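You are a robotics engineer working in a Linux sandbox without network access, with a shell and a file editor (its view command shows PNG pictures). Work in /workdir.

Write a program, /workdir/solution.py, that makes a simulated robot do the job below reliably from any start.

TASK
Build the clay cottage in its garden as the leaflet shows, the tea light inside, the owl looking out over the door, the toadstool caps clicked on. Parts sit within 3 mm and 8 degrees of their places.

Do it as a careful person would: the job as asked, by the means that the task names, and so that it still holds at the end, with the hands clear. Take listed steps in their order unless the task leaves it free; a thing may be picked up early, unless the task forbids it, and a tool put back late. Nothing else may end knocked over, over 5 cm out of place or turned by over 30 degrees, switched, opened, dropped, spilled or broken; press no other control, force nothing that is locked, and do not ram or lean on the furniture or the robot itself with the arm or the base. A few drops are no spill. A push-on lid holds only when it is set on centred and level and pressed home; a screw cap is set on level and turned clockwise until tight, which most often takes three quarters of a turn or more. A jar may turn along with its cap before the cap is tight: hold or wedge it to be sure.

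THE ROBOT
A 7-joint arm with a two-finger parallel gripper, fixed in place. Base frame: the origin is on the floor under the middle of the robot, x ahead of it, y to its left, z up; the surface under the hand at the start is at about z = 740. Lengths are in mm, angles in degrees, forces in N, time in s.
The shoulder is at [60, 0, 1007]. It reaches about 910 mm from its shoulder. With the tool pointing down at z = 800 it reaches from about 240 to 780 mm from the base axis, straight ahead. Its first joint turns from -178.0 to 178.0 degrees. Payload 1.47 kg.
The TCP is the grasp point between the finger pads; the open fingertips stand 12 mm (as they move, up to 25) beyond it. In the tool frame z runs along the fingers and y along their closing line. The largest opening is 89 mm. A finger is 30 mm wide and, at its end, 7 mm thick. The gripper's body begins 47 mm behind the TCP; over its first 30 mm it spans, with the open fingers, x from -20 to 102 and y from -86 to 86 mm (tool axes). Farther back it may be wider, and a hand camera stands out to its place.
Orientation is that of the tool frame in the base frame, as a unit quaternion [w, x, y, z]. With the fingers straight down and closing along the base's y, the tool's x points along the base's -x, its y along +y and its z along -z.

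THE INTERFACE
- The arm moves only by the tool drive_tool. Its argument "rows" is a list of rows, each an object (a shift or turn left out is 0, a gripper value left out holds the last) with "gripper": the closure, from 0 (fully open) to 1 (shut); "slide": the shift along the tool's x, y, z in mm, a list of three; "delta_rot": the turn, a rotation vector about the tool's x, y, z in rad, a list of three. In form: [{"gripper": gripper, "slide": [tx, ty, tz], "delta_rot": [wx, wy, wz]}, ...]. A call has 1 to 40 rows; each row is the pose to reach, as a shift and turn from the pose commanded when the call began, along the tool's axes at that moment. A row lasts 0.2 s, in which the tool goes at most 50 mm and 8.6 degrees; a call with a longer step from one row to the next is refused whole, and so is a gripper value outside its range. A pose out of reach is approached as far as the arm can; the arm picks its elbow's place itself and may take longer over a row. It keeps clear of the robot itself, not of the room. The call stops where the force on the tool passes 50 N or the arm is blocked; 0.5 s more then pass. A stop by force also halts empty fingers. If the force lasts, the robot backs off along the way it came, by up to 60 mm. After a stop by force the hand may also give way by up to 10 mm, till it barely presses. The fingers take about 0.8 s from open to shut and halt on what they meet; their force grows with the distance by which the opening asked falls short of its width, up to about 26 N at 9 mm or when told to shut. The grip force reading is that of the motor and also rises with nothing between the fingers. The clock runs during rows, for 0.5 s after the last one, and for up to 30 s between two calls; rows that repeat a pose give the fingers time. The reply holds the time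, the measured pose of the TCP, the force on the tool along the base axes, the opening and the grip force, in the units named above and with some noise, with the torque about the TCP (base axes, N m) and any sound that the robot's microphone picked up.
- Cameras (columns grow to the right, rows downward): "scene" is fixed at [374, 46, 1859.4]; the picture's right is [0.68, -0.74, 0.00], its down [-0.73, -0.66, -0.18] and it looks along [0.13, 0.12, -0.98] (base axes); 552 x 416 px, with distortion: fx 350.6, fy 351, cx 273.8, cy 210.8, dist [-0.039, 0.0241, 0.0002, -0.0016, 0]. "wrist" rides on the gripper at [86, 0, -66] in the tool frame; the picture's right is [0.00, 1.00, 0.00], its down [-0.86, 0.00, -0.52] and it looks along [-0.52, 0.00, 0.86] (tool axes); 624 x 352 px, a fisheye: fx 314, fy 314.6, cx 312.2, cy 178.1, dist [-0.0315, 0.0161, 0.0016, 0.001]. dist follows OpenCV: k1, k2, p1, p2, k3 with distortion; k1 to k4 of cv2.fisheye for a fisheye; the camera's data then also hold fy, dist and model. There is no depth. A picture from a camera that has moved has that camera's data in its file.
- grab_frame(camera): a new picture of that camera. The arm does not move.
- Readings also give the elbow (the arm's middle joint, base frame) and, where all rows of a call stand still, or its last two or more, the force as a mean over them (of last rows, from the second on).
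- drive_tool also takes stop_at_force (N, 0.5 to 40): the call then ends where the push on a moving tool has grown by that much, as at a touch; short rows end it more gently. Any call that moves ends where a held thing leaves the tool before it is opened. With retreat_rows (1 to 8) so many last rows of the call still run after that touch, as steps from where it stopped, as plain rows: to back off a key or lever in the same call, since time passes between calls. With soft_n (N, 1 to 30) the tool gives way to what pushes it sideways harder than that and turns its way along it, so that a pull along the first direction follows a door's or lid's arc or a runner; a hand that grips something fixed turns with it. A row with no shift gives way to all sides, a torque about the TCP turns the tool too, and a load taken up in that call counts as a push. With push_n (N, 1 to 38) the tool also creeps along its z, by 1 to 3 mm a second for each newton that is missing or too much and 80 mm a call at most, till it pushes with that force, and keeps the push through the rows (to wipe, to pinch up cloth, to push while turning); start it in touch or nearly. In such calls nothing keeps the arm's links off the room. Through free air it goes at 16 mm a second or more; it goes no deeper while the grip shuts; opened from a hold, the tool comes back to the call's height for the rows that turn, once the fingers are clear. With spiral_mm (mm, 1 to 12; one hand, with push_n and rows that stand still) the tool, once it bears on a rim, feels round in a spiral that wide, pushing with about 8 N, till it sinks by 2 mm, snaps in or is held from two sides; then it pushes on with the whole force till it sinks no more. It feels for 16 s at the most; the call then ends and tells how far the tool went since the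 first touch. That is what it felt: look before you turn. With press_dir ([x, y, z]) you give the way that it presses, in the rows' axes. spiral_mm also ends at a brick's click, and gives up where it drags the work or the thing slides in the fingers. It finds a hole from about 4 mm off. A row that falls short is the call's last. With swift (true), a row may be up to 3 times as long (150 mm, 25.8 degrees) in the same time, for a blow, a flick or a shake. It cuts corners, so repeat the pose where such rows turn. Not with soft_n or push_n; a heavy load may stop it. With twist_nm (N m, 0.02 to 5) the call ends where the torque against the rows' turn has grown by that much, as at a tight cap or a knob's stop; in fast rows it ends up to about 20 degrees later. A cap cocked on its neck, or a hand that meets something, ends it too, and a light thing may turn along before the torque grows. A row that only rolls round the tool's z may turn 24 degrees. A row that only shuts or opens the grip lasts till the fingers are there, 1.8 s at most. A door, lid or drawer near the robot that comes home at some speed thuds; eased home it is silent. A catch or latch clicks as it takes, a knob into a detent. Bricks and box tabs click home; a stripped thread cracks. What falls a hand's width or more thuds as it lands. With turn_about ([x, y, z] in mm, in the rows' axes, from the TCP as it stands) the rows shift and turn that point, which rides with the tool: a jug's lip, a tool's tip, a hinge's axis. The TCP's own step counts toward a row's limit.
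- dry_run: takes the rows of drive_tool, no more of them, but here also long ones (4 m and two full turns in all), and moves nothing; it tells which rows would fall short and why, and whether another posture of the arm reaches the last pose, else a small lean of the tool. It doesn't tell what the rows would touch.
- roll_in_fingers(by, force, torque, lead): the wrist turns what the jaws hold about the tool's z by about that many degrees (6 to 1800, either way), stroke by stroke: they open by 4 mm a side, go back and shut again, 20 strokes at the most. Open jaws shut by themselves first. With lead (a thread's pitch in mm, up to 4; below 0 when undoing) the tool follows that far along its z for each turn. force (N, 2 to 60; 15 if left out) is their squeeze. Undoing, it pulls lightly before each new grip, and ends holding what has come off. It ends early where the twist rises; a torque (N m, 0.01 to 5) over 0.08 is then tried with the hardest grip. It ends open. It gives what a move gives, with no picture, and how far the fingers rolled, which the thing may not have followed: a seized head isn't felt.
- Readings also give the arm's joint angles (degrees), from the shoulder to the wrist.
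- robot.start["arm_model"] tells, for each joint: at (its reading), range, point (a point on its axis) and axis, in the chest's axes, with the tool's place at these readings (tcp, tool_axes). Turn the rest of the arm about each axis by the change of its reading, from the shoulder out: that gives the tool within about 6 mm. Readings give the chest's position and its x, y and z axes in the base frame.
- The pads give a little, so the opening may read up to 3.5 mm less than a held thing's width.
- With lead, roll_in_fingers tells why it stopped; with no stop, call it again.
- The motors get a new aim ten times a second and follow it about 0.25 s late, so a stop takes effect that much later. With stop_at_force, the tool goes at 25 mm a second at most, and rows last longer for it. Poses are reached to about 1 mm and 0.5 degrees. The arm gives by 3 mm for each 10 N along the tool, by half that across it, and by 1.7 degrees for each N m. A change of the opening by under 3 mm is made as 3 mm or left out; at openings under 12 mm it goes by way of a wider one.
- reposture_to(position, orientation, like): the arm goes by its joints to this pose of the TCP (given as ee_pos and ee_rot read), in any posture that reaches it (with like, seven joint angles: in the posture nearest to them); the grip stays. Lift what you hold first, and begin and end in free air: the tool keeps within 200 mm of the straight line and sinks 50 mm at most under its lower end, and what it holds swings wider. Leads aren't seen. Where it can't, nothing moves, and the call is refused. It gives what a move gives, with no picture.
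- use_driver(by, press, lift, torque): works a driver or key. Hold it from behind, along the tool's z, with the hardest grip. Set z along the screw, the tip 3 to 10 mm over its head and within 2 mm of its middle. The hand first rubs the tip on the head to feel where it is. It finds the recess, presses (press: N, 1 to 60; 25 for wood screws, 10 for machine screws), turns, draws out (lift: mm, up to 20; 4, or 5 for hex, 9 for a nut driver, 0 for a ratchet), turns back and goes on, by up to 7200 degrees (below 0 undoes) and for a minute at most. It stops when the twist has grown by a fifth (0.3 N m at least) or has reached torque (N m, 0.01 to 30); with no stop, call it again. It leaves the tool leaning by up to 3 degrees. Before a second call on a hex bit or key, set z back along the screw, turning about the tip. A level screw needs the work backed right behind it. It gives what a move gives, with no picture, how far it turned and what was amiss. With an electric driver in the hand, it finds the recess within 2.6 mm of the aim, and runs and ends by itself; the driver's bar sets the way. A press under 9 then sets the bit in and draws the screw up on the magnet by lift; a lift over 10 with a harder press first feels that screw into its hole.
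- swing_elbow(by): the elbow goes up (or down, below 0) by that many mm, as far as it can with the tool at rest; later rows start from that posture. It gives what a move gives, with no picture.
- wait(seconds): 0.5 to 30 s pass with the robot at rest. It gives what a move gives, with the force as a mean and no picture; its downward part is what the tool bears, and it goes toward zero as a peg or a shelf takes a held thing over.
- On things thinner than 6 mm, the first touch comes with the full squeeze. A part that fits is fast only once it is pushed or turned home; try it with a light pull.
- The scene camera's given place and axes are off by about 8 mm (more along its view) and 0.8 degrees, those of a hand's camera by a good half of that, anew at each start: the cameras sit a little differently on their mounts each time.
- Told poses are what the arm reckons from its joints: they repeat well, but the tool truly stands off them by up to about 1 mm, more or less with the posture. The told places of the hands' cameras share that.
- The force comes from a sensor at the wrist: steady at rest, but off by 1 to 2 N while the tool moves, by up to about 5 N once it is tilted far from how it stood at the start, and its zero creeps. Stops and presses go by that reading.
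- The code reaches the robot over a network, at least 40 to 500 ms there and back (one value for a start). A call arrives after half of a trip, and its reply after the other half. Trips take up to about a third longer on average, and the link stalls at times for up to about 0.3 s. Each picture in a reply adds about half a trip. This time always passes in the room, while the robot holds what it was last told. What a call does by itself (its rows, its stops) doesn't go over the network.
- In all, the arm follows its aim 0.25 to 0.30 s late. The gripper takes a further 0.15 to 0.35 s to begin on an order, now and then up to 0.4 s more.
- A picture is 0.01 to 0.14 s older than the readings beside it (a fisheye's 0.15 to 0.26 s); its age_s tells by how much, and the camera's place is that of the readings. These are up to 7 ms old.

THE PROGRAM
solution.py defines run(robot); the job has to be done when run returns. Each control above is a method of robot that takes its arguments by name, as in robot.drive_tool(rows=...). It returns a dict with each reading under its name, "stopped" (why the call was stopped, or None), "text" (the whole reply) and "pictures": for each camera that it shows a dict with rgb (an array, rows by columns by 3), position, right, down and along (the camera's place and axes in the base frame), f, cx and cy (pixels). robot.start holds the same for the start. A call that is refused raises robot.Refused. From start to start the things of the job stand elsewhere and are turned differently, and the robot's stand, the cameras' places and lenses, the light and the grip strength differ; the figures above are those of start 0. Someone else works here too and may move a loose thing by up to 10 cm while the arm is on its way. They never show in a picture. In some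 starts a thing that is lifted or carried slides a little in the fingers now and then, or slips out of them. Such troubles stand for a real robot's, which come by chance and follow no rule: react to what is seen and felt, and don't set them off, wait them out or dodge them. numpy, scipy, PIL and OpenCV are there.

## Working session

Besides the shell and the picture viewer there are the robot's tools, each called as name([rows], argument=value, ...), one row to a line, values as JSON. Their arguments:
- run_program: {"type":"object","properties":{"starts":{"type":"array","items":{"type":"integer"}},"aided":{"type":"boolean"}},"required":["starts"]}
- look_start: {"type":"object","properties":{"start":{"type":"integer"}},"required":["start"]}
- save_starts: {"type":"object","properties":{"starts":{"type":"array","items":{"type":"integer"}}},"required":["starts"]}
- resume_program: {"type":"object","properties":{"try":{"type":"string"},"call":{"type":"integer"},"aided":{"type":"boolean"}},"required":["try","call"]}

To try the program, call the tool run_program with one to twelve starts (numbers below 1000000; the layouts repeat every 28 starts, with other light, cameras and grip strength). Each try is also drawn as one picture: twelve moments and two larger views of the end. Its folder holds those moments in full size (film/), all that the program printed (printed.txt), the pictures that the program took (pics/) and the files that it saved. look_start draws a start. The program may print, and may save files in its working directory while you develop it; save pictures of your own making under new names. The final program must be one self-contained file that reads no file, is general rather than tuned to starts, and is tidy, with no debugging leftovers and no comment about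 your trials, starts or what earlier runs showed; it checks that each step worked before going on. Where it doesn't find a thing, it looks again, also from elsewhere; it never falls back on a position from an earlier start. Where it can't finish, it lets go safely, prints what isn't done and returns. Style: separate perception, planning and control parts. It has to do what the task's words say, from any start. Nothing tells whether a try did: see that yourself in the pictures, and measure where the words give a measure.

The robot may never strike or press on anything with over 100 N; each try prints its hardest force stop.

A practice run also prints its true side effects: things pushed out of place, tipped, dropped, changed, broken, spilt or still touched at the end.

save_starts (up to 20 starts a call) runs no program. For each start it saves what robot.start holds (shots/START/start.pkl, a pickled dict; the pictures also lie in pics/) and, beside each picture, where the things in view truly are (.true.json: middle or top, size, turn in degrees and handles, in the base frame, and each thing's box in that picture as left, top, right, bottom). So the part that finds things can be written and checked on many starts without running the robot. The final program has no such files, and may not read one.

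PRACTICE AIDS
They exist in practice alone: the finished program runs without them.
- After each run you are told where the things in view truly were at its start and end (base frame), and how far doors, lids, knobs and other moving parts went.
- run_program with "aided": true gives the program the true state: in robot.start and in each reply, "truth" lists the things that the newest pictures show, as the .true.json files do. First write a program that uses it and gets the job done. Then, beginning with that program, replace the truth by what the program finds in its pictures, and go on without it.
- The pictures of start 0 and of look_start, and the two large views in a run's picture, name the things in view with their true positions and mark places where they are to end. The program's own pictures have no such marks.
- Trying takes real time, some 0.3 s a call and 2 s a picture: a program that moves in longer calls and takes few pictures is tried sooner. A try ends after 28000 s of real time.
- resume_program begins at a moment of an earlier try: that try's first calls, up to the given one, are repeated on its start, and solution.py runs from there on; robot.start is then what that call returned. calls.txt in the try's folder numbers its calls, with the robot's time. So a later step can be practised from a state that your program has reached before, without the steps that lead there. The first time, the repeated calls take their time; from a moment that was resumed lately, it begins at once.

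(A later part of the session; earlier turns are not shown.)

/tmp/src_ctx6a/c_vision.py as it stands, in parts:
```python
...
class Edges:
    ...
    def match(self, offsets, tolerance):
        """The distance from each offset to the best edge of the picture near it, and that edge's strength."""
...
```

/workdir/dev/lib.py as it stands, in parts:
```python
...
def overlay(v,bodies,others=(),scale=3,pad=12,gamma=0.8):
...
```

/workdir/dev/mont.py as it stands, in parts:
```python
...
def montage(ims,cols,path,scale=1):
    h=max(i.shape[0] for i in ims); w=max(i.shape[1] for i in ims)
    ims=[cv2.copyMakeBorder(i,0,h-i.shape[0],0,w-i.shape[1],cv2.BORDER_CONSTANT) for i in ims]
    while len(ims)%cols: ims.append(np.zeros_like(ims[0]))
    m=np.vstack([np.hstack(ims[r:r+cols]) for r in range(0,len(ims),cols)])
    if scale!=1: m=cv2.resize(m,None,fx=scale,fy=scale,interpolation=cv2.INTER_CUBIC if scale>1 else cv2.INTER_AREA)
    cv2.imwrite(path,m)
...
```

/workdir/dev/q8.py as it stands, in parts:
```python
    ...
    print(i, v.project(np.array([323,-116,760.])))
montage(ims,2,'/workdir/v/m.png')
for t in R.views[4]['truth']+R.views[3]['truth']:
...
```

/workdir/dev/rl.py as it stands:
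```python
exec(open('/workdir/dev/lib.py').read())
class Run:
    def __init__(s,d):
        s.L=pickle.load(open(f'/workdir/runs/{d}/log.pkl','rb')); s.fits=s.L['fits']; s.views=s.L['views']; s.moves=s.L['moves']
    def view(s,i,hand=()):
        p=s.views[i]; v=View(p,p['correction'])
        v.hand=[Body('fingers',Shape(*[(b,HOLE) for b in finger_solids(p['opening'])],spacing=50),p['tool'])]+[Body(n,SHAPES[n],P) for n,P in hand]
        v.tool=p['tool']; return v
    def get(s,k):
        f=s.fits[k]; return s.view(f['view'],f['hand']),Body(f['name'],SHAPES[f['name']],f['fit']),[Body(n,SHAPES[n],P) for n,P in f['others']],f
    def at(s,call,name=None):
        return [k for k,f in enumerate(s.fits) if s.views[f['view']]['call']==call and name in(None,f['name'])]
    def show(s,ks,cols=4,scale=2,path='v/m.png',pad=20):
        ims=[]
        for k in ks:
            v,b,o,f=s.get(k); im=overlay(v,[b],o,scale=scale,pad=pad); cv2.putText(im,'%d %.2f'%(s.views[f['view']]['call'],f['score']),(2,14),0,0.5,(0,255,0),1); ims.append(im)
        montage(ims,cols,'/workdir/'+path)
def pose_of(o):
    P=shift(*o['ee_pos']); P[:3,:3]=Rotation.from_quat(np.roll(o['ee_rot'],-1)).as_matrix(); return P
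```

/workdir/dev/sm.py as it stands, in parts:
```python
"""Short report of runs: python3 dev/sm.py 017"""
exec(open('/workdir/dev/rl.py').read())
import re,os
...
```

run_program(starts=[129,130,131,132,133,135,136,137,138,139], aided=true)

```text
start 129: the program ran to its end; ended at 1130 s after 466 calls; force stops 0; side effects: none; picture: runs/019_start129/film.png
truly, at the start (base frame, mm): garden plate middle [520.0, 237.0, 780.0], turned -45.0 degrees; electric tea light middle [604.0, 53.0, 758.0], turned 14.0 degrees; cottage door middle [223.0, 353.0, 773.0], turned -66.0 degrees; doorway gable middle [368.0, 417.0, 802.0], turned -66.0 degrees; cottage side wall middle [270.0, 374.0, 782.0], turned -66.0 degrees; window gable middle [415.0, 438.0, 802.0], turned -66.0 degrees; cottage side wall middle [318.0, 395.0, 782.0], turned -66.0 degrees; cottage roof middle [848.0, 104.0, 783.0], turned 89.0 degrees; chimney middle [547.0, 18.0, 759.0], turned 47.0 degrees; chimney pot middle [700.0, -73.0, 748.0], turned -71.0 degrees; little owl middle [722.0, 59.0, 759.0], turned -159.0 degrees; large fir tier middle [476.0, 520.0, 750.0], turned 46.0 degrees; medium fir tier middle [571.0, 479.0, 750.0], turned -33.0 degrees; small fir tier middle [250.0, 641.0, 757.0], turned -126.0 degrees; picket fence middle [541.0, -59.0, 759.0], turned 135.0 degrees; picket fence middle [707.0, 257.0, 759.0], turned -142.0 degrees
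truly, at the end (base frame, mm): garden plate middle [520.0, 237.0, 780.0], turned -45.0 degrees; cottage door middle [478.0, 254.0, 771.0], turned 135.0 degrees; doorway gable middle [479.0, 256.0, 800.0], turned -45.0 degrees; cottage roof middle [507.0, 284.0, 841.0], turned 135.0 degrees; chimney middle [533.0, 309.0, 894.0], turned 135.0 degrees; chimney pot middle [532.0, 308.0, 913.0], turned -37.0 degrees; little owl middle [482.0, 259.0, 894.0], turned -45.0 degrees; large fir tier middle [601.0, 216.0, 780.0], turned -72.0 degrees; medium fir tier middle [601.0, 216.0, 800.0], turned 83.0 degrees; small fir tier middle [601.0, 216.0, 827.0], turned 179.0 degrees; picket fence middle [427.0, 226.0, 763.0], turned -45.0 degrees; picket fence middle [488.0, 165.0, 763.0], turned 135.0 degrees; toadstool cap middle [578.0, 159.0, 781.0], turned 35.0 degrees; toadstool cap middle [541.0, 185.0, 781.0], turned 117.0 degrees
tea light: the tea light is not where it was
The cottage and its garden are built.

start 130: the program ran to its end; ended at 1246 s after 496 calls; force stops 0; side effects: none; picture: runs/019_start130/film.png
truly, at the start (base frame, mm): garden plate middle [443.0, 474.0, 780.0], turned 46.0 degrees; electric tea light middle [480.0, 189.0, 758.0], turned -166.0 degrees; cottage door middle [192.0, 461.0, 773.0], turned -45.0 degrees; doorway gable middle [303.0, 573.0, 802.0], turned -45.0 degrees; cottage side wall middle [228.0, 497.0, 782.0], turned -45.0 degrees; window gable middle [340.0, 610.0, 802.0], turned -45.0 degrees; cottage side wall middle [265.0, 534.0, 782.0], turned -45.0 degrees; cottage roof middle [680.0, 272.0, 783.0], turned 89.0 degrees; chimney middle [462.0, 277.0, 759.0], turned -114.0 degrees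; chimney pot middle [562.0, 197.0, 748.0], turned 97.0 degrees; little owl middle [624.0, 109.0, 759.0], turned -148.0 degrees; large fir tier middle [57.0, 657.0, 750.0], turned 2.0 degrees; medium fir tier middle [188.0, 580.0, 750.0], turned 45.0 degrees; small fir tier middle [306.0, 719.0, 757.0], turned 18.0 degrees; picket fence middle [770.0, -30.0, 759.0], turned 18.0 degrees; picket fence middle [559.0, 333.0, 759.0], turned 90.0 degrees
truly, at the end (base frame, mm): garden plate middle [443.0, 475.0, 780.0], turned 46.0 degrees; cottage door middle [426.0, 432.0, 771.0], turned -134.0 degrees; doorway gable middle [425.0, 434.0, 800.0], turned 46.0 degrees; window gable middle [368.0, 488.0, 800.0], turned -134.0 degrees; cottage roof middle [396.0, 461.0, 841.0], turned -134.0 degrees; chimney middle [370.0, 487.0, 894.0], turned -133.0 degrees; chimney pot middle [370.0, 487.0, 913.0], turned 143.0 degrees; little owl middle [422.0, 437.0, 894.0], turned 46.0 degrees; large fir tier middle [462.0, 556.0, 780.0], turned -52.0 degrees; medium fir tier middle [461.0, 556.0, 800.0], turned 28.0 degrees; small fir tier middle [462.0, 556.0, 827.0], turned 14.0 degrees; picket fence middle [516.0, 444.0, 763.0], turned -133.0 degrees; picket fence middle [456.0, 382.0, 763.0], turned 46.0 degrees; toadstool cap middle [495.0, 497.0, 781.0], turned 81.0 degrees; toadstool cap middle [519.0, 534.0, 781.0], turned -132.0 degrees
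owl: the owl is not where it was
The cottage and its garden are built.

start 131: the program ran to its end; ended at 1003 s after 437 calls; force stops 0; side effects: none; picture: runs/019_start131/film.png
truly, at the start (base frame, mm): garden plate middle [450.0, 243.0, 780.0], turned 156.0 degrees; electric tea light middle [865.0, 114.0, 758.0], turned 43.0 degrees; cottage door middle [266.0, 357.0, 773.0], turned -42.0 degrees; doorway gable middle [371.0, 475.0, 802.0], turned -42.0 degrees; cottage side wall middle [301.0, 396.0, 782.0], turned -42.0 degrees; window gable middle [406.0, 514.0, 802.0], turned -42.0 degrees; cottage side wall middle [335.0, 435.0, 782.0], turned -42.0 degrees; cottage roof middle [734.0, 127.0, 783.0], turned -43.0 degrees; chimney middle [577.0, 75.0, 759.0], turned 71.0 degrees; chimney pot middle [786.0, 40.0, 748.0], turned 180.0 degrees; little owl middle [692.0, 42.0, 759.0], turned -125.0 degrees; large fir tier middle [226.0, 481.0, 750.0], turned -147.0 degrees; medium fir tier middle [529.0, 432.0, 750.0], turned 119.0 degrees; small fir tier middle [407.0, 594.0, 757.0], turned 126.0 degrees; picket fence middle [622.0, 25.0, 759.0], turned 8.0 degrees; picket fence middle [661.0, -119.0, 759.0], turned -79.0 degrees
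truly, at the end (base frame, mm): garden plate middle [450.0, 244.0, 780.0], turned 156.0 degrees; window gable middle [462.0, 168.0, 800.0], turned -24.0 degrees; cottage roof middle [478.0, 205.0, 841.0], turned -24.0 degrees; chimney middle [464.0, 173.0, 894.0], turned 156.0 degrees; chimney pot middle [464.0, 173.0, 913.0], turned -165.0 degrees; little owl middle [493.0, 238.0, 894.0], turned 156.0 degrees; large fir tier middle [367.0, 235.0, 780.0], turned -94.0 degrees; medium fir tier middle [367.0, 235.0, 800.0], turned 111.0 degrees; small fir tier middle [367.0, 235.0, 827.0], turned 121.0 degrees; picket fence middle [454.0, 323.0, 763.0], turned 156.0 degrees; picket fence middle [533.0, 288.0, 763.0], turned -24.0 degrees; toadstool cap middle [368.0, 296.0, 781.0], turned -152.0 degrees; toadstool cap middle [411.0, 285.0, 781.0], turned -152.0 degrees; slab holder middle [335.0, 434.0, 747.0], turned -41.0 degrees
The cottage and its garden are built.

start 132: the program ran to its end; ended at 1046 s after 417 calls; force stops 1, the hardest at 50 N; side effects: none; picture: runs/019_start132/film.png
truly, at the start (base frame, mm): garden plate middle [470.0, 15.0, 780.0], turned -178.0 degrees; electric tea light middle [404.0, -442.0, 758.0], turned 90.0 degrees; cottage door middle [397.0, 182.0, 773.0], turned -70.0 degrees; doorway gable middle [546.0, 236.0, 802.0], turned -70.0 degrees; cottage side wall middle [446.0, 200.0, 782.0], turned -70.0 degrees; window gable middle [595.0, 254.0, 802.0], turned -70.0 degrees; cottage side wall middle [495.0, 218.0, 782.0], turned -70.0 degrees; cottage roof middle [416.0, -290.0, 783.0], turned -134.0 degrees; chimney middle [409.0, -135.0, 759.0], turned 166.0 degrees; chimney pot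 middle [585.0, -272.0, 748.0], turned 92.0 degrees; little owl middle [328.0, -416.0, 759.0], turned -22.0 degrees; large fir tier middle [422.0, 344.0, 750.0], turned 21.0 degrees; medium fir tier middle [672.0, 382.0, 750.0], turned 6.0 degrees; small fir tier middle [324.0, 179.0, 757.0], turned 163.0 degrees; picket fence middle [624.0, -289.0, 759.0], turned 74.0 degrees; picket fence middle [499.0, -428.0, 759.0], turned 24.0 degrees
truly, at the end (base frame, mm): garden plate middle [470.0, 15.0, 780.0], turned -178.0 degrees; cottage door middle [511.0, 35.0, 771.0], turned -178.0 degrees; doorway gable middle [511.0, 32.0, 800.0], turned -177.0 degrees; window gable middle [515.0, -47.0, 800.0], turned 2.0 degrees; cottage roof middle [513.0, -7.0, 841.0], turned -177.0 degrees; chimney middle [515.0, -44.0, 894.0], turned 93.0 degrees; chimney pot middle [514.0, -44.0, 913.0], turned 103.0 degrees; little owl middle [512.0, 28.0, 894.0], turned -177.0 degrees; large fir tier middle [400.0, -29.0, 780.0], turned 130.0 degrees; medium fir tier middle [400.0, -30.0, 800.0], turned -61.0 degrees; small fir tier middle [400.0, -30.0, 827.0], turned 64.0 degrees; picket fence middle [439.0, 88.0, 763.0], turned -178.0 degrees; picket fence middle [525.0, 91.0, 763.0], turned -178.0 degrees; toadstool cap middle [374.0, 25.0, 781.0], turned -130.0 degrees; toadstool cap middle [417.0, 35.0, 781.0], turned 147.0 degrees; slab holder middle [494.0, 217.0, 747.0], turned -70.0 degrees
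The cottage and its garden are built.

start 133: the program ran to its end; ended at 1140 s after 478 calls; force stops 0; side effects: none; picture: runs/019_start133/film.png
truly, at the start (base frame, mm): garden plate middle [524.0, 327.0, 780.0], turned 14.0 degrees; electric tea light middle [632.0, -73.0, 758.0], turned -79.0 degrees; cottage door middle [214.0, 370.0, 773.0], turned -55.0 degrees; doorway gable middle [345.0, 460.0, 802.0], turned -55.0 degrees; cottage side wall middle [257.0, 400.0, 782.0], turned -55.0 degrees; window gable middle [388.0, 490.0, 802.0], turned -55.0 degrees; cottage side wall middle [300.0, 429.0, 782.0], turned -55.0 degrees; cottage roof middle [668.0, 105.0, 783.0], turned -42.0 degrees; chimney middle [388.0, 195.0, 759.0], turned -168.0 degrees; chimney pot middle [681.0, 232.0, 748.0], turned -117.0 degrees; little owl middle [447.0, 90.0, 759.0], turned -120.0 degrees; large fir tier middle [359.0, 626.0, 750.0], turned 101.0 degrees; medium fir tier middle [194.0, 527.0, 750.0], turned -161.0 degrees; small fir tier middle [296.0, 249.0, 757.0], turned -174.0 degrees; picket fence middle [812.0, 172.0, 759.0], turned 176.0 degrees; picket fence middle [735.0, 2.0, 759.0], turned -67.0 degrees
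truly, at the end (base frame, mm): garden plate middle [524.0, 327.0, 780.0], turned 14.0 degrees; cottage door middle [488.0, 299.0, 771.0], turned -165.0 degrees; doorway gable middle [488.0, 301.0, 800.0], turned 14.0 degrees; cottage roof middle [478.0, 340.0, 841.0], turned 14.0 degrees; chimney middle [469.0, 375.0, 894.0], turned -166.0 degrees; chimney pot middle [469.0, 375.0, 913.0], turned -88.0 degrees; little owl middle [487.0, 305.0, 894.0], turned 15.0 degrees; large fir tier middle [583.0, 386.0, 780.0], turned 44.0 degrees; medium fir tier middle [583.0, 385.0, 800.0], turned 154.0 degrees; small fir tier middle [583.0, 386.0, 827.0], turned 165.0 degrees; picket fence middle [569.0, 262.0, 763.0], turned 15.0 degrees; picket fence middle [487.0, 241.0, 763.0], turned 14.0 degrees; toadstool cap middle [621.0, 337.0, 781.0], turned -30.0 degrees; toadstool cap middle [580.0, 318.0, 781.0], turned 120.0 degrees
medium tier: the medium tier is not where it was
The cottage and its garden are built.

start 135: the program ran to its end; ended at 1086 s after 472 calls; force stops 0; side effects: none; picture: runs/019_start135/film.png
truly, at the start (base frame, mm): garden plate middle [435.0, 104.0, 780.0], turned 177.0 degrees; electric tea light middle [637.0, 26.0, 758.0], turned -120.0 degrees; cottage door middle [373.0, 315.0, 773.0], turned -100.0 degrees; doorway gable middle [529.0, 289.0, 802.0], turned -100.0 degrees; cottage side wall middle [424.0, 306.0, 782.0], turned -100.0 degrees; window gable middle [581.0, 280.0, 802.0], turned -100.0 degrees; cottage side wall middle [476.0, 298.0, 782.0], turned -100.0 degrees; cottage roof middle [644.0, -292.0, 783.0], turned -133.0 degrees; chimney middle [396.0, -51.0, 759.0], turned 6.0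 degrees; chimney pot middle [510.0, -145.0, 748.0], turned -108.0 degrees; little owl middle [339.0, -49.0, 759.0], turned -125.0 degrees; large fir tier middle [405.0, 471.0, 750.0], turned 15.0 degrees; medium fir tier middle [654.0, 412.0, 750.0], turned 167.0 degrees; small fir tier middle [495.0, 494.0, 757.0], turned 122.0 degrees; picket fence middle [374.0, -260.0, 759.0], turned -78.0 degrees; picket fence middle [471.0, -290.0, 759.0], turned 15.0 degrees
truly, at the end (base frame, mm): garden plate middle [435.0, 104.0, 780.0], turned 177.0 degrees; cottage door middle [477.0, 120.0, 771.0], turned 177.0 degrees; doorway gable middle [477.0, 118.0, 800.0], turned 177.0 degrees; window gable middle [473.0, 39.0, 800.0], turned -3.0 degrees; cottage roof middle [475.0, 79.0, 841.0], turned -3.0 degrees; chimney middle [474.0, 43.0, 894.0], turned -2.0 degrees; chimney pot middle [475.0, 43.0, 913.0], turned -71.0 degrees; little owl middle [476.0, 114.0, 894.0], turned 177.0 degrees; large fir tier middle [360.0, 66.0, 780.0], turned 119.0 degrees; medium fir tier middle [361.0, 67.0, 800.0], turned -170.0 degrees; small fir tier middle [360.0, 67.0, 827.0], turned 133.0 degrees; picket fence middle [410.0, 180.0, 763.0], turned -3.0 degrees; picket fence middle [496.0, 176.0, 763.0], turned 177.0 degrees; toadstool cap middle [339.0, 123.0, 781.0], turned -7.0 degrees; toadstool cap middle [384.0, 129.0, 781.0], turned -180.0 degrees; slab holder middle [475.0, 298.0, 747.0], turned -100.0 degrees
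chimney pot: the chimney pot is not where it was
The cottage and its garden are built.

start 136: the program ran to its end; ended at 1069 s after 463 calls; force stops 0; side effects: none; picture: runs/019_start136/film.png
truly, at the start (base frame, mm): garden plate middle [507.0, 415.0, 780.0], turned -55.0 degrees; electric tea light middle [482.0, 115.0, 758.0], turned -65.0 degrees; cottage door middle [233.0, 421.0, 773.0], turned -31.0 degrees; doorway gable middle [314.0, 557.0, 802.0], turned -31.0 degrees; cottage side wall middle [260.0, 465.0, 782.0], turned -31.0 degrees; window gable middle [340.0, 602.0, 802.0], turned -31.0 degrees; cottage side wall middle [286.0, 510.0, 782.0], turned -31.0 degrees; cottage roof middle [722.0, 228.0, 783.0], turned 140.0 degrees; chimney middle [423.0, 213.0, 759.0], turned -135.0 degrees; chimney pot middle [336.0, 252.0, 748.0], turned -138.0 degrees; little owl middle [512.0, 165.0, 759.0], turned -146.0 degrees; large fir tier middle [145.0, 601.0, 750.0], turned 46.0 degrees; medium fir tier middle [360.0, 681.0, 750.0], turned -112.0 degrees; small fir tier middle [257.0, 665.0, 757.0], turned -8.0 degrees; picket fence middle [746.0, 10.0, 759.0], turned 66.0 degrees; picket fence middle [868.0, 122.0, 759.0], turned 115.0 degrees
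truly, at the end (base frame, mm): garden plate middle [507.0, 415.0, 780.0], turned -55.0 degrees; cottage door middle [468.0, 440.0, 771.0], turned -55.0 degrees; doorway gable middle [470.0, 441.0, 800.0], turned -55.0 degrees; cottage roof middle [503.0, 464.0, 841.0], turned 125.0 degrees; chimney middle [532.0, 485.0, 894.0], turned -55.0 degrees; chimney pot middle [532.0, 485.0, 913.0], turned -123.0 degrees; little owl middle [473.0, 444.0, 894.0], turned -54.0 degrees; large fir tier middle [583.0, 381.0, 780.0], turned -95.0 degrees; medium fir tier middle [583.0, 380.0, 800.0], turned -135.0 degrees; small fir tier middle [583.0, 381.0, 827.0], turned -40.0 degrees; picket fence middle [413.0, 421.0, 763.0], turned 125.0 degrees; picket fence middle [462.0, 351.0, 763.0], turned 125.0 degrees; toadstool cap middle [519.0, 360.0, 781.0], turned 21.0 degrees; toadstool cap middle [551.0, 329.0, 781.0], turned 17.0 degrees; slab holder middle [286.0, 510.0, 747.0], turned -31.0 degrees
chimney: the chimney is not where it was
The cottage and its garden are built.

start 137: the program ran to its end; ended at 1060 s after 464 calls; force stops 0; side effects: none; picture: runs/019_start137/film.png
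truly, at the start (base frame, mm): garden plate middle [352.0, 489.0, 780.0], turned 34.0 degrees; electric tea light middle [525.0, 128.0, 758.0], turned -3.0 degrees; cottage door middle [138.0, 542.0, 773.0], turned -45.0 degrees; doorway gable middle [250.0, 654.0, 802.0], turned -45.0 degrees; cottage side wall middle [175.0, 578.0, 782.0], turned -45.0 degrees; window gable middle [287.0, 691.0, 802.0], turned -45.0 degrees; cottage side wall middle [212.0, 615.0, 782.0], turned -45.0 degrees; cottage roof middle [615.0, 380.0, 783.0], turned -118.0 degrees; chimney middle [688.0, 231.0, 759.0], turned 14.0 degrees; chimney pot middle [205.0, 398.0, 748.0], turned -51.0 degrees; little owl middle [609.0, 100.0, 759.0], turned -96.0 degrees; large fir tier middle [83.0, 700.0, 750.0], turned -46.0 degrees; medium fir tier middle [19.0, 606.0, 750.0], turned -8.0 degrees; small fir tier middle [320.0, 738.0, 757.0], turned 152.0 degrees; picket fence middle [723.0, 167.0, 759.0], turned 144.0 degrees; picket fence middle [426.0, 338.0, 759.0], turned -86.0 degrees
truly, at the end (base frame, mm): garden plate middle [353.0, 489.0, 780.0], turned 34.0 degrees; cottage door middle [328.0, 451.0, 771.0], turned -146.0 degrees; doorway gable middle [327.0, 454.0, 800.0], turned 33.0 degrees; window gable middle [283.0, 519.0, 800.0], turned -147.0 degrees; cottage roof middle [305.0, 486.0, 841.0], turned 34.0 degrees; chimney middle [285.0, 516.0, 894.0], turned 34.0 degrees; chimney pot middle [285.0, 516.0, 913.0], turned -157.0 degrees; little owl middle [325.0, 456.0, 894.0], turned 33.0 degrees; large fir tier middle [389.0, 564.0, 780.0], turned -103.0 degrees; medium fir tier middle [390.0, 565.0, 800.0], turned -3.0 degrees; small fir tier middle [389.0, 564.0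, 827.0], turned -139.0 degrees; picket fence middle [417.0, 444.0, 763.0], turned 34.0 degrees; picket fence middle [345.0, 395.0, 763.0], turned -146.0 degrees; toadstool cap middle [440.0, 531.0, 781.0], turned 7.0 degrees; toadstool cap middle [408.0, 500.0, 781.0], turned -69.0 degrees
The cottage and its garden are built.

start 138: the program ran to its end; ended at 1549 s after 562 calls; force stops 0; side effects: none; picture: runs/019_start138/film.png
truly, at the start (base frame, mm): garden plate middle [486.0, 188.0, 780.0], turned 42.0 degrees; electric tea light middle [510.0, -14.0, 758.0], turned 76.0 degrees; cottage door middle [325.0, 398.0, 773.0], turned -70.0 degrees; doorway gable middle [474.0, 452.0, 802.0], turned -70.0 degrees; cottage side wall middle [373.0, 415.0, 782.0], turned -70.0 degrees; window gable middle [522.0, 469.0, 802.0], turned -70.0 degrees; cottage side wall middle [422.0, 433.0, 782.0], turned -70.0 degrees; cottage roof middle [750.0, 68.0, 783.0], turned -111.0 degrees; chimney middle [546.0, 40.0, 759.0], turned -18.0 degrees; chimney pot middle [544.0, -78.0, 748.0], turned 149.0 degrees; little owl middle [704.0, -240.0, 759.0], turned -61.0 degrees; large fir tier middle [198.0, 376.0, 750.0], turned -69.0 degrees; medium fir tier middle [287.0, 530.0, 750.0], turned 97.0 degrees; small fir tier middle [258.0, 262.0, 757.0], turned 93.0 degrees; picket fence middle [701.0, -157.0, 759.0], turned 2.0 degrees; picket fence middle [809.0, -13.0, 759.0], turned 48.0 degrees
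truly, at the end (base frame, mm): garden plate middle [487.0, 189.0, 780.0], turned 42.0 degrees; cottage roof middle [439.0, 179.0, 841.0], turned -138.0 degrees; chimney middle [415.0, 206.0, 894.0], turned 41.0 degrees; chimney pot middle [415.0, 206.0, 913.0], turned -172.0 degrees; little owl middle [464.0, 152.0, 894.0], turned 41.0 degrees; large fir tier middle [513.0, 268.0, 780.0], turned -113.0 degrees; medium fir tier middle [513.0, 267.0, 800.0], turned 58.0 degrees; small fir tier middle [513.0, 268.0, 827.0], turned 101.0 degrees; picket fence middle [493.0, 95.0, 763.0], turned 42.0 degrees; picket fence middle [557.0, 152.0, 763.0], turned -139.0 degrees; toadstool cap middle [540.0, 207.0, 781.0], turned -138.0 degrees; toadstool cap middle [568.0, 242.0, 781.0], turned -139.0 degrees
window gable: it does not go in
small tier: the arm was stopped (stopped in row 4: the held thing left the tool; the commanded pose is now the measured one)
The cottage and its garden are built.

start 139: the program ran to its end; ended at 1176 s after 456 calls; force stops 0; side effects: none; picture: runs/019_start139/film.png
truly, at the start (base frame, mm): garden plate middle [536.0, 419.0, 780.0], turned -117.0 degrees; electric tea light middle [722.0, 325.0, 758.0], turned -75.0 degrees; cottage door middle [231.0, 444.0, 773.0], turned -31.0 degrees; doorway gable middle [312.0, 580.0, 802.0], turned -31.0 degrees; cottage side wall middle [257.0, 489.0, 782.0], turned -31.0 degrees; window gable middle [339.0, 625.0, 802.0], turned -31.0 degrees; cottage side wall middle [284.0, 533.0, 782.0], turned -31.0 degrees; cottage roof middle [793.0, 233.0, 783.0], turned -123.0 degrees; chimney middle [636.0, 25.0, 759.0], turned 18.0 degrees; chimney pot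 middle [666.0, -53.0, 748.0], turned 30.0 degrees; little owl middle [715.0, -102.0, 759.0], turned -179.0 degrees; large fir tier middle [66.0, 609.0, 750.0], turned -81.0 degrees; medium fir tier middle [330.0, 311.0, 750.0], turned -132.0 degrees; small fir tier middle [448.0, 622.0, 757.0], turned -59.0 degrees; picket fence middle [680.0, 143.0, 759.0], turned -26.0 degrees; picket fence middle [749.0, -27.0, 759.0], turned -47.0 degrees
truly, at the end (base frame, mm): garden plate middle [536.0, 419.0, 780.0], turned -117.0 degrees; cottage door middle [539.0, 465.0, 771.0], turned -116.0 degrees; doorway gable middle [541.0, 464.0, 800.0], turned -117.0 degrees; window gable middle [612.0, 429.0, 800.0], turned 63.0 degrees; cottage side wall middle [558.0, 411.0, 780.0], turned 154.0 degrees; cottage roof middle [576.0, 447.0, 841.0], turned -117.0 degrees; chimney middle [609.0, 431.0, 894.0], turned 63.0 degrees; chimney pot middle [609.0, 431.0, 913.0], turned 69.0 degrees; little owl middle [545.0, 463.0, 894.0], turned -116.0 degrees; large fir tier middle [542.0, 337.0, 780.0], turned 73.0 degrees; medium fir tier middle [542.0, 337.0, 800.0], turned -166.0 degrees; small fir tier middle [541.0, 337.0, 827.0], turned -96.0 degrees; picket fence middle [496.0, 504.0, 763.0], turned 64.0 degrees; picket fence middle [458.0, 428.0, 763.0], turned 64.0 degrees; toadstool cap middle [493.0, 383.0, 781.0], turned -12.0 degrees; toadstool cap middle [481.0, 340.0, 781.0], turned -34.0 degrees
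owl: the owl is not where it was
The cottage and its garden are built.
```

```bash
cd /workdir && python3 dev/sm.py 019; grep -E '==|lower|gripped|gauge|fit (plate|rack)|TROUBLE' runs/019_start138/notes.txt | awk '/== window/{f=1} /== side/{f=0} f' | cut -c1-130
```

```text
019_start129 probes 0,1,2,1,1,1,4,1,1,1,1,1,1,1,1,1,1,5 fence[0.63, 0.53, 0.28] p14 p26 g0.0  cpu 61 s
     [38] : CLOSER fence 0.62
     [53] tea light : TROUBLE the tea light is not where it was
     [205] side wall : gauge 6.9 APPLIED
     [358] small tier: NOT SEEN SEATED
     TRUTH ['cap not there']
019_start130 probes 1,2,1,7,1,1,1,0,2,1,1,1,1,1,1,1,19,2 g1.3 p26 p14 g0.6 g0.5  cpu 66 s
     [207] owl 1.4 w : TROUBLE the owl is not where it was
     TRUTH ['cap unseen', 'cap unseen']
019_start131 probes 1,5,1,1,1,1,1,1,1,1,1,1,2,1,1,1,10 g0.7 p26 p14 g-0.0  cpu 54 s
     TRUTH ['cap unseen', 'cap unseen']
019_start132 probes 1,2,1,1,1,1,1,1,1,1,1,1,5,1,1,1,1 g0.1 p26 p14!  cpu 52 s
     TRUTH ['cap not there']
019_start133 probes 4,1,5,1,1,1,1,1,1,1,1,0,1,1,1,4,4,1 p14 p26 g0.6  cpu 61 s
     [57] tea light : gauge 3.9 APPLIED
     [107] doorway ga: gauge 4.4 APPLIED
     [293] medium tie: TROUBLE the medium tier is not where it was
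     [362] small tier: NOT SEEN SEATED
     [413] cap 3.1 w : gauge 2.8 APPLIED
     TRUTH ok
019_start135 probes 1,1,1,1,4,1,1,1,1,0,1,4,1,7,1,1,1,8 g0.1 g0.2 p14 p26 g-0.1  cpu 57 s
     [138] side wall : gauge -2.9 APPLIED
     [234] chimney po: TROUBLE the chimney pot is not where it was
     TRUTH ['cap not there']
019_start136 probes 1,1,1,2,6,4,1,1,0,1,1,1,1,1,1,1,1,1 g0.4 p38 p14  cpu 58 s
     [148] side wall : gauge 16.1 APPLIED
     [234] chimney 0.: TROUBLE the chimney is not where it was
     TRUTH ['cap not there', 'fence [-0.4  1.4 -2. ] yaw 0 tilt 0']
019_start137 probes 1,2,24,2,1,1,1,1,1,1,1,1,1,1,1,1,1 g0.4 g0.7 p26 p26  cpu 54 s
     TRUTH ['cap unseen', 'cap unseen']
019_start138 probes 1,1,1,29,1,1,1,1,1,2,1,1,1,0,1,1,4,2,1 g0.4 g0.3 p26 p26  cpu 64 s
     [170] window gab: TROUBLE it does not go in
     [400] small tier: TROUBLE the arm was stopped (stopped in row 4: the held thing left the tool; the commanded pose is now the mea
     [448] small tier: NOT SEEN SEATED
     [501] cap 4.1 w : gauge 3.9 APPLIED
     TRUTH ['cap unseen', 'cap unseen']
019_start139 probes 1,1,1,1,1,4,1,0,1,1,1,1,1,1,1,1,1,6 p14 p26 g-0.1  cpu 68 s
     [163] side wall : gauge 11.4 APPLIED
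     [199] owl 1.1 w : TROUBLE the owl is not where it was
     TRUTH ['cap unseen', 'cap unseen']
[101] == window gable 0.2 w 9 lean 0 tip 0  [0.2]
[104]   fit rack [ 0.21 -0.12  0.   -0.   -0.   -0.04] 0.63 332
[109] gripped 9.2 9 [ 0.6 -0.1  0.4] [ 0.02  0.22  0.08  0.11 -0.07  0.13]
[114]   fit plate [ 0.23 -0.28 -0.07  0.   -0.    0.02] 0.93 708
[116] lower [0. 0. 0.] [ 0.06  0.02  9.62 -0.14 -0.02 -0.2 ] [ 0.  -0.2  0.2] stopped in row 24 
[118] lower [0.   0.   0.25] [ 0.13 -0.07  9.62 -0.18 -0.12  0.27] [0.3 0.1 0.1] stopped in row 9: 
[120] lower [0.  3.5 0. ] [-0.43  3.81 10.42 -0.03 -0.06 -0.2 ] [ 0.3 -0.1  0.8] stopped in row 23 
[120] gauge 0.4 
[122] lower [0.  0.6 0. ] [ 0.41 -0.05  9.62 -0.18 -0.12 -0.09] [0.2 0.1 0.4] stopped in row 10 
[124] lower [-0.2  0.6  0. ] [-0.16  0.49  9.52 -0.03 -0.06 -0.09] [ 0.2 -0.3  0.1] stopped in row 9: 
[126] lower [-0.2 -0.6  0. ] [ 0.38 -0.42  8.92 -0.07 -0.17 -0.2 ] [ 0.4  0.2 -0.9] stopped in row 10 
[128] lower [-0.6 -0.4  0. ] [-1.47 -0.33 10.32 -0.1   0.09 -0.2 ] [0.3 0.  0.7] stopped in row 9: 
[130] lower [-0.4 -0.4  0. ] [-1.04 -0.54  9.92 -0.13  0.35 -0.2 ] [0.4 0.1 0.4] stopped in row 11 
[132] lower [-0.2 -0.6  0. ] [ 0.47 -0.69  8.42 -0.06  0.2  -0.2 ] [ 0.4  0.2 -0.8] stopped in row 11 
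[134] lower [-0.4 -0.6  0. ] [ 0.1  -0.5   9.12 -0.06  0.2  -0.2 ] [ 0.3  0.  -0.1] stopped in row 9: 
[136] lower [-0.8   0.2   0.25] [-1.75 -0.45  9.92 -0.13  0.34  0.38] [ 0.4 -0.1  0.7] stopped in row 11 
[138] lower [-0.8   0.2   0.25] [-1.62 -0.3   9.82 -0.13  0.34  0.38] [0.1 0.1 0.8] stopped in row 11 
[140] lower [-0.6   0.2   0.25] [-1.51 -0.14  9.82 -0.23  0.39  0.38] [0.2 0.1 0.6] stopped in row 11 
[142] lower [-0.6   0.2   0.25] [-0.05 -0.02  9.72  0.03 -0.21  0.27] [0.  0.1 0.2] stopped in row 10 
[144] lower [-0.8  0.2  0. ] [ 0.38  0.    9.52  0.03 -0.21 -0.2 ] [-0.3 -0.1  0.3] stopped in row 11 
[146] lower [0.  3.5 0. ] [-0.18  3.46 10.32  0.07 -0.1  -0.2 ] [0.6 0.2 0.4] stopped in row 23 
[146] gauge 0.3 
[148] lower [-0.8  0.2  0. ] [-0.15  0.47  9.92  0.03 -0.21 -0.2 ] [0.1 0.4 0.1] stopped in row 11 
[150] lower [-0.8   0.2   0.25] [-1.96 -0.25 10.02 -0.02  0.3   0.27] [0.  0.1 0.9] stopped in row 12 
[152] lower [-0.8   0.2   0.25] [ 0.09 -0.04  9.52 -0.01 -0.31  0.27] [ 0.  -0.1 -0.2] stopped in row 11 
[154] lower [-0.8   0.2   0.25] [-1.82  0.01  9.72  0.05  0.16  0.27] [0.2 0.4 0.5] stopped in row 11 
[156] lower [-0.8   0.2   0.25] [-1.54  0.03  9.92  0.05  0.16  0.27] [0.2 0.3 0.8] stopped in row 11 
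[158] lower [-0.6   0.2   0.25] [ 0.42  0.18  9.52 -0.05 -0.42  0.27] [-0.3  0.5 -0.3] stopped in row 11 
[160] lower [-0.6   0.    0.25] [ 0.24 -0.31  8.82 -0.01 -0.31  0.27] [ 0.4  0.1 -0.9] stopped in row 11 
[162] lower [-0.6   0.2   0.25] [ 0.18 -0.31  8.52  0.01  0.05  0.27] [-0.1  0.4 -1.1] stopped in row 10 
[164] lower [-0.6   0.2   0.25] [-1.48  0.15  9.82  0.02  0.41  0.12] [0.1 0.3 0.2] stopped in row 11 
[166] lower [-0.6   0.2   0.25] [-1.47  1.14 10.32  0.01  0.05  0.12] [0.2 0.  0.5] stopped in row 11 
[168] lower [-0.6   0.2   0.25] [-1.42  0.37  9.82  0.02  0.41  0.12] [0.4 0.2 0.3] stopped in row 11 
[170] lower [-0.6   0.    0.25] [-0.01 -0.24  8.82 -0.22 -0.23  0.16] [ 0.   0.6 -0.9] stopped in row 11 
[170] TROUBLE it does not go in
[175]   fit rack [-0.27  0.36  0.03  0.    0.   -0.09] 0.75 506
[177] lower [0. 0. 0.] [-0.51 -0.2  -0.13 -0.04 -0.09  0.28] [0.1 0.2 0.5] stopped in row 31 
[202] == window gable 0.2 w 9 lean 0 tip 0  [0.2]
[205]   fit rack [ 0.61 -0.71  0.   -0.    0.   -0.06] 0.6 341
[210] gripped 9.2 9 [0.4 0.3 0.2] [-0.13  0.63 -0.34 -0.04 -0.11  0.01]
[215]   fit plate [-0.54  0.08 -0.04  0.   -0.   -0.05] 0.92 707
[217] lower [0. 0. 0.] [ 0.05  0.2   0.31 -0.04 -0.02 -0.17] [0.  0.1 0. ] stopped in row 32 
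[222]   fit plate [ 0.11 -0.11 -0.03  0.   -0.   -0.06] 0.87 897
```

```bash
cd /workdir && cat > dev/q10.py <<'E'
import re,glob,sys,numpy as np
for d in sorted(sum([glob.glob(f'/workdir/runs/{a}*') for a in sys.argv[1:]],[])):
    seq=[];cur=None
    for l in open(d+'/notes.txt'):
        if '] ==' in l: cur=[l.split('==')[1].strip()[:34],[]]; seq.append(cur)
        m=re.match(r'\[(\d+)\] lower \[(.*?)\] \[(.*?)\] \[(.*?)\]',l)
        if m: cur[1].append([np.array(g.split(),float) for g in m.groups()[1:]])
    for name,P in seq:
        if len(P)>=2:
            print(d[-3:],name,'|',' '.join('%s(%.1f,%.1f,%.1f|%.1f%s)'%('G' if c[1]==3.5 else '',r[0],r[1],r[5],r[2],'w' if f[2]<P[0][2][2]-0.9 else '') for c,r,f in P[:26]))
E
python3 dev/q10.py 018 019 | cut -c1-620
```

```text
121 fence 2.3 w 5.8 lean 3 tip 0  [2.3 | (-0.3,-0.3,0.1|9.2) (0.2,-0.1,0.1|0.4)
122 window gable 0.4 w 9 lean 0 tip 0  | (0.3,0.2,0.0|9.7) (0.0,-0.0,0.1|0.5)
122 side wall 0.5 w 9 lean 3 tip 0  [0 | (-0.1,0.3,-0.1|6.0) (0.3,-0.3,-0.1|6.3) G(-0.1,2.7,-0.1|73.0) (-0.6,-0.2,-0.3|5.7) (0.1,-0.1,-0.3|5.7) G(-0.2,3.3,-0.3|14.6)
123 window gable 0.4 w 9 lean 0 tip 0  | (-0.0,0.1,-0.1|8.7) (-0.2,-0.2,-0.1|8.5) G(0.5,2.8,-0.1|10.7) (-0.4,-0.3,0.2|0.1)
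125 door 1.4 w 13 lean 0 tip 0  [1.4] | (0.0,0.2,0.1|8.8) (0.1,-0.1,0.1|9.6) G(-0.2,2.9,0.1|10.0) (-0.3,0.4,-0.1|-0.1)
126 side wall 0.6 w 9 lean 3 tip 0  [0 | (-0.2,-1.0,0.2|82.2) (-0.3,-0.5,0.2|0.5)
126 cap 2.4 w 30 lean 8 tip 0  [2.4] | (-0.1,-0.0,0.1|4.6) (0.1,0.5,0.1|1.4)
127 owl 1.4 w 21.4 lean 0 tip 0  [1.4] | (-0.7,0.4,0.3|6.3) (-0.6,0.7,0.2|-0.5)
127 fence 6.5 w 57.2 lean 16 tip 0  [6 | (0.6,0.3,-0.1|10.2) (-0.2,0.0,-0.1|9.9) G(0.1,4.3,-0.1|10.6) (0.1,-0.2,-0.0|0.0)
128 door 1.4 w 13 lean 0 tip 0  [1.4] | (0.2,-0.3,-0.2|9.0) (0.1,-0.4,-0.1|0.0)
128 fence 3.4 w 5.8 lean 24 tip 0  [3. | (0.6,-0.6,-0.1|10.8) (-0.5,-0.4,-0.1|0.9)
129 door 1.3 w 13 lean 0 tip 0  [1.3] | (0.2,-0.2,-0.1|9.1) (0.2,0.5,-0.1|0.2)
129 side wall 0.6 w 9 lean 3 tip 0  [0 | (-0.7,-0.0,0.1|6.8) (0.5,-0.1,0.1|7.1) G(-0.4,4.0,0.1|74.9) (-0.5,-0.2,0.1|0.0)
129 fence 2.2 w 57.2 lean 3 tip 0  [2. | (0.3,-0.6,0.0|9.4) (0.1,0.6,0.1|10.0) G(0.6,4.1,0.1|10.0) (0.2,-0.5,0.1|9.1) (0.1,-0.5,0.0|0.1)
130 door 1.2 w 13 lean 0 tip 0  [1.2] | (-0.2,0.3,0.1|9.4) (0.4,0.3,0.0|0.4)
130 window gable 0.2 w 9 lean 0 tip 0  | (-0.1,0.4,0.1|10.2) (-0.3,0.3,0.1|10.2) G(-0.1,3.5,0.1|11.3) (0.8,0.6,0.1|8.8w) (-0.7,-0.5,0.1|10.7) (0.2,-0.7,0.1|11.1) (-0.2,0.2,-0.4|1.2)
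130 owl 1.3 w 24 lean 0 tip 0  [1.3] | (0.4,-0.2,-0.0|7.5) (-0.1,-0.2,-0.0|0.7)
130 fence 3.3 w 57.2 lean 16 tip 0  [3 | (-0.2,-0.1,0.1|9.7) (1.3,0.6,0.2|10.4) G(-0.2,3.3,0.1|10.6) (0.0,0.2,0.1|9.8) (1.2,-0.3,0.2|10.4) (0.1,-0.9,0.1|10.0) (1.7,-0.4,0.1|10.1) (1.2,-0.3,0.1|9.9) (-0.5,-0.2,0.1|9.8) (1.2,-0.3,0.2|10.2) (1.7,0.1,0.1|10.0) (1.6,0.4,0.2|10.1) (-0.0,0.3,0.2|9.8) (-0.0,0.4,0.2|10.0) (1.1,-1.1,0.2|10.2) G(0.1,3.6,0.2|10.5) (1.1,-0.5,0.1|10.1) (0.9,-0.2,0.2|10.2) (-0.5,-0.5,0.1|0.7)
130 fence 2.8 w 5.8 lean 3 tip 0  [2.8 | (0.1,-0.1,0.2|10.2) (0.6,0.2,0.2|1.0)
131 door 1.3 w 13 lean 0 tip 0  [1.3] | (0.1,0.1,0.2|9.4) (-0.2,-0.1,0.2|9.1) G(-0.3,3.4,0.2|10.7) (0.2,-0.1,0.2|9.5) (-0.4,0.9,0.2|0.5)
131 small tier 1.0 w 32 lean 0 tip 0   | (-0.0,-0.1,0.0|8.3) (-0.1,0.1,0.0|0.3)
131 fence 1.3 w 57.2 lean 0 tip 0  [1. | (0.3,0.4,-0.2|8.8) (-0.1,0.2,-0.1|9.0) G(-0.3,3.3,-0.2|10.0) (-0.1,0.2,-0.1|8.8) (-0.5,0.2,-0.2|8.6) (-0.2,-0.3,-0.1|9.5) (0.5,-1.2,-0.2|9.8) (0.4,-1.2,-0.2|10.0) (-0.2,-0.4,-0.1|9.1) (0.6,0.1,0.0|-0.1)
132 door 1.2 w 13 lean 0 tip 0  [1.2] | (-0.5,-0.1,0.1|8.7) (0.4,-0.1,0.1|-0.2)
132 small tier 1.1 w 32 lean 0 tip 0   | (0.2,-0.3,0.0|7.7) (0.3,0.1,0.0|7.7) G(-0.0,3.5,0.0|10.1) (-0.1,-0.3,0.0|8.3) (0.0,0.1,0.0|-0.3)
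133 tea light 0.1 w 37 lean 0 tip 0  [ | (-0.1,0.4,-0.1|3.7) (-0.0,-0.7,-0.1|3.6) G(0.1,3.8,-0.1|13.9) (-0.4,0.5,-0.1|-0.1)
133 doorway gable 0.3 w 9 lean 0 tip 0 | (0.7,-0.2,0.1|13.6) (0.5,-0.3,0.1|13.7) G(0.8,3.5,0.1|14.4) (0.5,-0.2,0.1|8.9) (0.6,-0.2,-0.1|0.0)
133 cap 3.1 w 30 lean 16 tip 0  [3.1] | (-0.2,0.1,-0.1|4.4) (0.0,0.1,-0.1|4.5) G(0.1,3.0,-0.1|9.8) (-0.1,-0.1,-0.1|1.8)
133 fence 3.6 w 57.2 lean 16 tip 0  [3 | (0.9,-0.2,-0.2|9.6) (1.1,-0.2,-0.2|9.6) G(0.4,3.2,-0.3|10.6) (0.1,-0.7,-0.3|0.6)
135 side wall 0.7 w 9 lean 3 tip 0  [0 | (0.1,0.3,0.1|82.1) (0.5,0.9,0.3|82.1) G(-0.1,2.4,0.2|65.1) (-0.2,0.6,0.1|3.2)
135 large tier 0.4 w 54 lean 0 tip 0   | (0.4,-0.0,0.1|41.8) (0.2,0.3,0.2|25.0) G(0.2,4.0,0.1|50.1) (0.3,0.4,0.1|0.2)
135 small tier 1.1 w 32 lean 0 tip 0   | (0.1,0.4,-0.1|8.1) (0.2,0.0,-0.1|8.2) G(-0.5,3.8,-0.1|10.2) (-0.6,0.2,-0.1|8.4) (0.0,0.0,-0.1|8.0) (0.0,-0.1,-0.1|8.2) (0.3,-0.3,-0.1|0.1)
135 fence 1.3 w 57.2 lean 0 tip 0  [1. | (-0.8,0.6,0.1|8.6) (-0.7,0.6,0.1|8.7) G(-0.2,3.4,0.1|9.9) (-0.8,0.6,0.1|8.7) (-0.1,0.2,0.1|8.8) (-0.2,-1.1,0.1|9.6) (-0.2,-1.0,0.1|9.6) (0.2,0.3,-0.1|-0.4)
136 window gable 0.4 w 9 lean 0 tip 0  | (-0.9,-0.2,-0.2|9.1) (-0.7,-0.1,-0.2|0.4)
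136 side wall 0.6 w 9 lean 3 tip 0  [0 | (-0.4,-0.8,0.1|81.4) (-0.1,-0.8,0.0|81.3) G(-0.7,3.2,0.1|84.1w) (0.1,-1.0,0.0|65.4) (-0.2,-0.7,0.0|65.7) (-0.2,0.6,0.1|-6.1w)
136 side wall 0.6 w 9 lean 3 tip 0  [0 | (-0.6,0.8,-0.4|82.2) (-0.5,1.1,0.2|82.2) G(-0.6,3.5,0.2|68.4) (-0.9,0.3,0.2|0.5)
137 door 1.2 w 13 lean 0 tip 0  [1.2] | (0.0,-0.3,0.1|9.0) (0.2,0.4,0.1|0.3)
137 doorway gable 0.4 w 9 lean 0 tip 0 | (0.5,0.2,0.2|10.4) (0.2,0.1,0.2|10.3) G(0.3,3.3,0.2|10.4) (-0.6,0.1,0.2|9.8) (0.4,-0.1,-0.3|10.4) (-0.2,-0.7,0.2|10.0) (-0.8,0.5,-0.3|9.6) (-0.8,0.2,-0.3|9.7) (-0.5,0.6,-0.3|9.6) (0.4,-0.8,0.2|10.8) (-0.7,-0.1,-0.3|9.8) (0.5,0.8,-0.3|10.6) (-0.5,0.1,0.5|9.7) (0.4,-0.1,0.1|10.6) (-0.7,0.8,0.1|9.0w) G(0.5,3.8,0.2|10.7) (-0.4,0.1,-0.3|9.9) (0.1,-1.1,-0.3|10.7) (0.5,0.6,0.7|10.4) (0.6,0.0,-0.3|10.3) (-1.0,-0.0,-0.2|8.5w) (0.5,-0.0,-0.2|10.6) (0.5,1.5,0.3|10.3) (-0.3,-0.5,0.1|0.5)
137 window gable 3.2 w 9 lean 16 tip 0 | (-0.0,0.1,0.2|9.7) (-0.0,-0.4,-0.2|0.6)
138 window gable 0.2 w 9 lean 0 tip 0  | (0.1,0.0,-0.2|9.6) (0.1,-0.1,0.3|9.6) G(-0.4,3.8,-0.2|10.4) (0.4,-0.1,-0.1|9.6) (-0.2,0.5,-0.1|9.5) (0.4,-0.4,-0.2|8.9w) (-1.5,-0.3,-0.2|10.3) (-1.0,-0.5,-0.2|9.9) (0.5,-0.7,-0.2|8.4w) (0.1,-0.5,-0.2|9.1) (-1.8,-0.5,0.4|9.9) (-1.6,-0.3,0.4|9.8) (-1.5,-0.1,0.4|9.8) (-0.1,-0.0,0.3|9.7) (0.4,0.0,-0.2|9.5) G(-0.2,3.5,-0.2|10.3) (-0.1,0.5,-0.2|9.9) (-2.0,-0.2,0.3|10.0) (0.1,-0.0,0.3|9.5) (-1.8,0.0,0.3|9.7) (-1.5,0.0,0.3|9.9) (0.4,0.2,0.3|9.5) (0.2,-0.3,0.3|8.8w) (0.2,-0.3,0.3|8.5w) (-1.5,0.1,0.1|9.8) (-1.5,1.1,0.1|10.3)
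138 chimney 0.1 w 26 lean 0 tip 0  [0. | (-0.2,0.4,-0.0|6.9) (-0.0,-0.2,-0.0|0.0)
138 cap 4.1 w 30 lean 24 tip 0  [4.1] | (-0.6,-0.0,0.1|5.3) (-0.2,-0.3,0.1|5.4) G(0.0,3.2,0.1|10.9) (-0.3,-0.0,0.1|1.5)
138 fence 3.3 w 57.2 lean 16 tip 0  [3 | (0.6,0.2,0.1|9.2) (-0.1,-0.2,0.1|0.3)
139 side wall 0.7 w 9 lean 3 tip 0  [0 | (-0.2,0.5,0.3|82.1) (-0.4,0.1,0.3|82.0) G(0.4,4.0,0.3|79.4) (-0.0,-0.3,0.3|-5.9)
139 fence 2.4 w 57.2 lean 0 tip 0  [2. | (0.1,-0.2,0.2|8.7) (-0.0,0.3,0.2|8.8) G(-0.7,3.4,0.2|9.9) (0.0,-0.2,0.2|8.9) (-0.4,-0.0,0.2|9.7) (0.3,-0.1,0.2|0.0)
```

```bash
cd /workdir && cat > dev/q11.py <<'E'
exec(open('/workdir/dev/rl.py').read())
import os
for d in sorted(sum([glob.glob(f'/workdir/runs/{a}*') for a in sys.argv[1:]],[])):
    if not os.path.exists(d+'/log.pkl'): continue
    if 'left the tool' not in open(d+'/notes.txt').read(): continue
    R=Run(os.path.basename(d))
    for i,(c,n,k,o) in enumerate(R.moves):
        if o.get('stopped') and 'left the tool' in o['stopped']:
            print(d)
            for c,n,k,o in R.moves[i-3:i+2]: print('  ',c,n,len(k.get('rows',[])),o['time_s'],o['ee_pos'],o['opening'],o.get('heard'),(o['stopped'] or '')[:30],[round(r['slide'][2]) for r in k.get('rows',[])][:8])
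E
python3 dev/q11.py 01[6-9]
cat > dev/q12.py <<'E'
exec(open('/workdir/dev/rl.py').read())
ims=[]
for d in ['019_start129','019_start133','019_start138','019_start130']:
    R=Run(d)
    ks=[k for k,f in enumerate(R.fits) if f['name']=='small tier' and f['pose'][2,3]>800 and f['spans'] is None]
    for k in ks:
        v,b,o,f=R.get(k); im=overlay(v,[b],o,scale=3,pad=25); cv2.putText(im,'%d %.2f'%(R.views[f['view']]['call'],f['score']),(2,14),0,0.5,(0,255,0),1); ims.append(im)
montage(ims,5,'/workdir/v/m.png')
E
python3 dev/q12.py
```

```text
/workdir/runs/017_start116
   288 drive_tool 11 630.0 [380.7, 533.7, 765.5] 58.0 None  [0, 0, 3, 6, 9, 12, 15, 18]
   289 drive_tool 2 632.2 [380.7, 533.7, 765.7] 42.8 None  [0, 0]
   291 drive_tool 9 634.9 [380.4, 533.2, 777.1] 42.8 None  [-1, -2, -5, -7, -10, -11, -12, -12]
   292 drive_tool 8 636.5 [380.3, 533.4, 887.4] 22.1 None stopped in row 6: the held thi [-10, -30, -59, -89, -109, -118, -118, -118]
   293 drive_tool 2 637.5 [380.2, 533.4, 887.2] 0.0 None  [0, 0]
/workdir/runs/019_start138
   397 drive_tool 16 1113.8 [258.1, 262.0, 765.7] 45.9 None  [0, 0, 3, 6, 9, 12, 14, 17]
   398 drive_tool 2 1115.7 [258.1, 262.1, 765.9] 31.4 None  [0, 0]
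   399 drive_tool 9 1118.7 [258.3, 262.8, 780.1] 23.3 None  [-1, -2, -5, -7, -10, -11, -12, -12]
   400 drive_tool 8 1120.4 [258.1, 261.1, 842.2] 0.0 None stopped in row 4: the held thi [-10, -29, -58, -87, -107, -117, -117, -117]
   401 drive_tool 2 1121.9 [258.1, 261.1, 842.2] 0.0 None  [0, 0]
```

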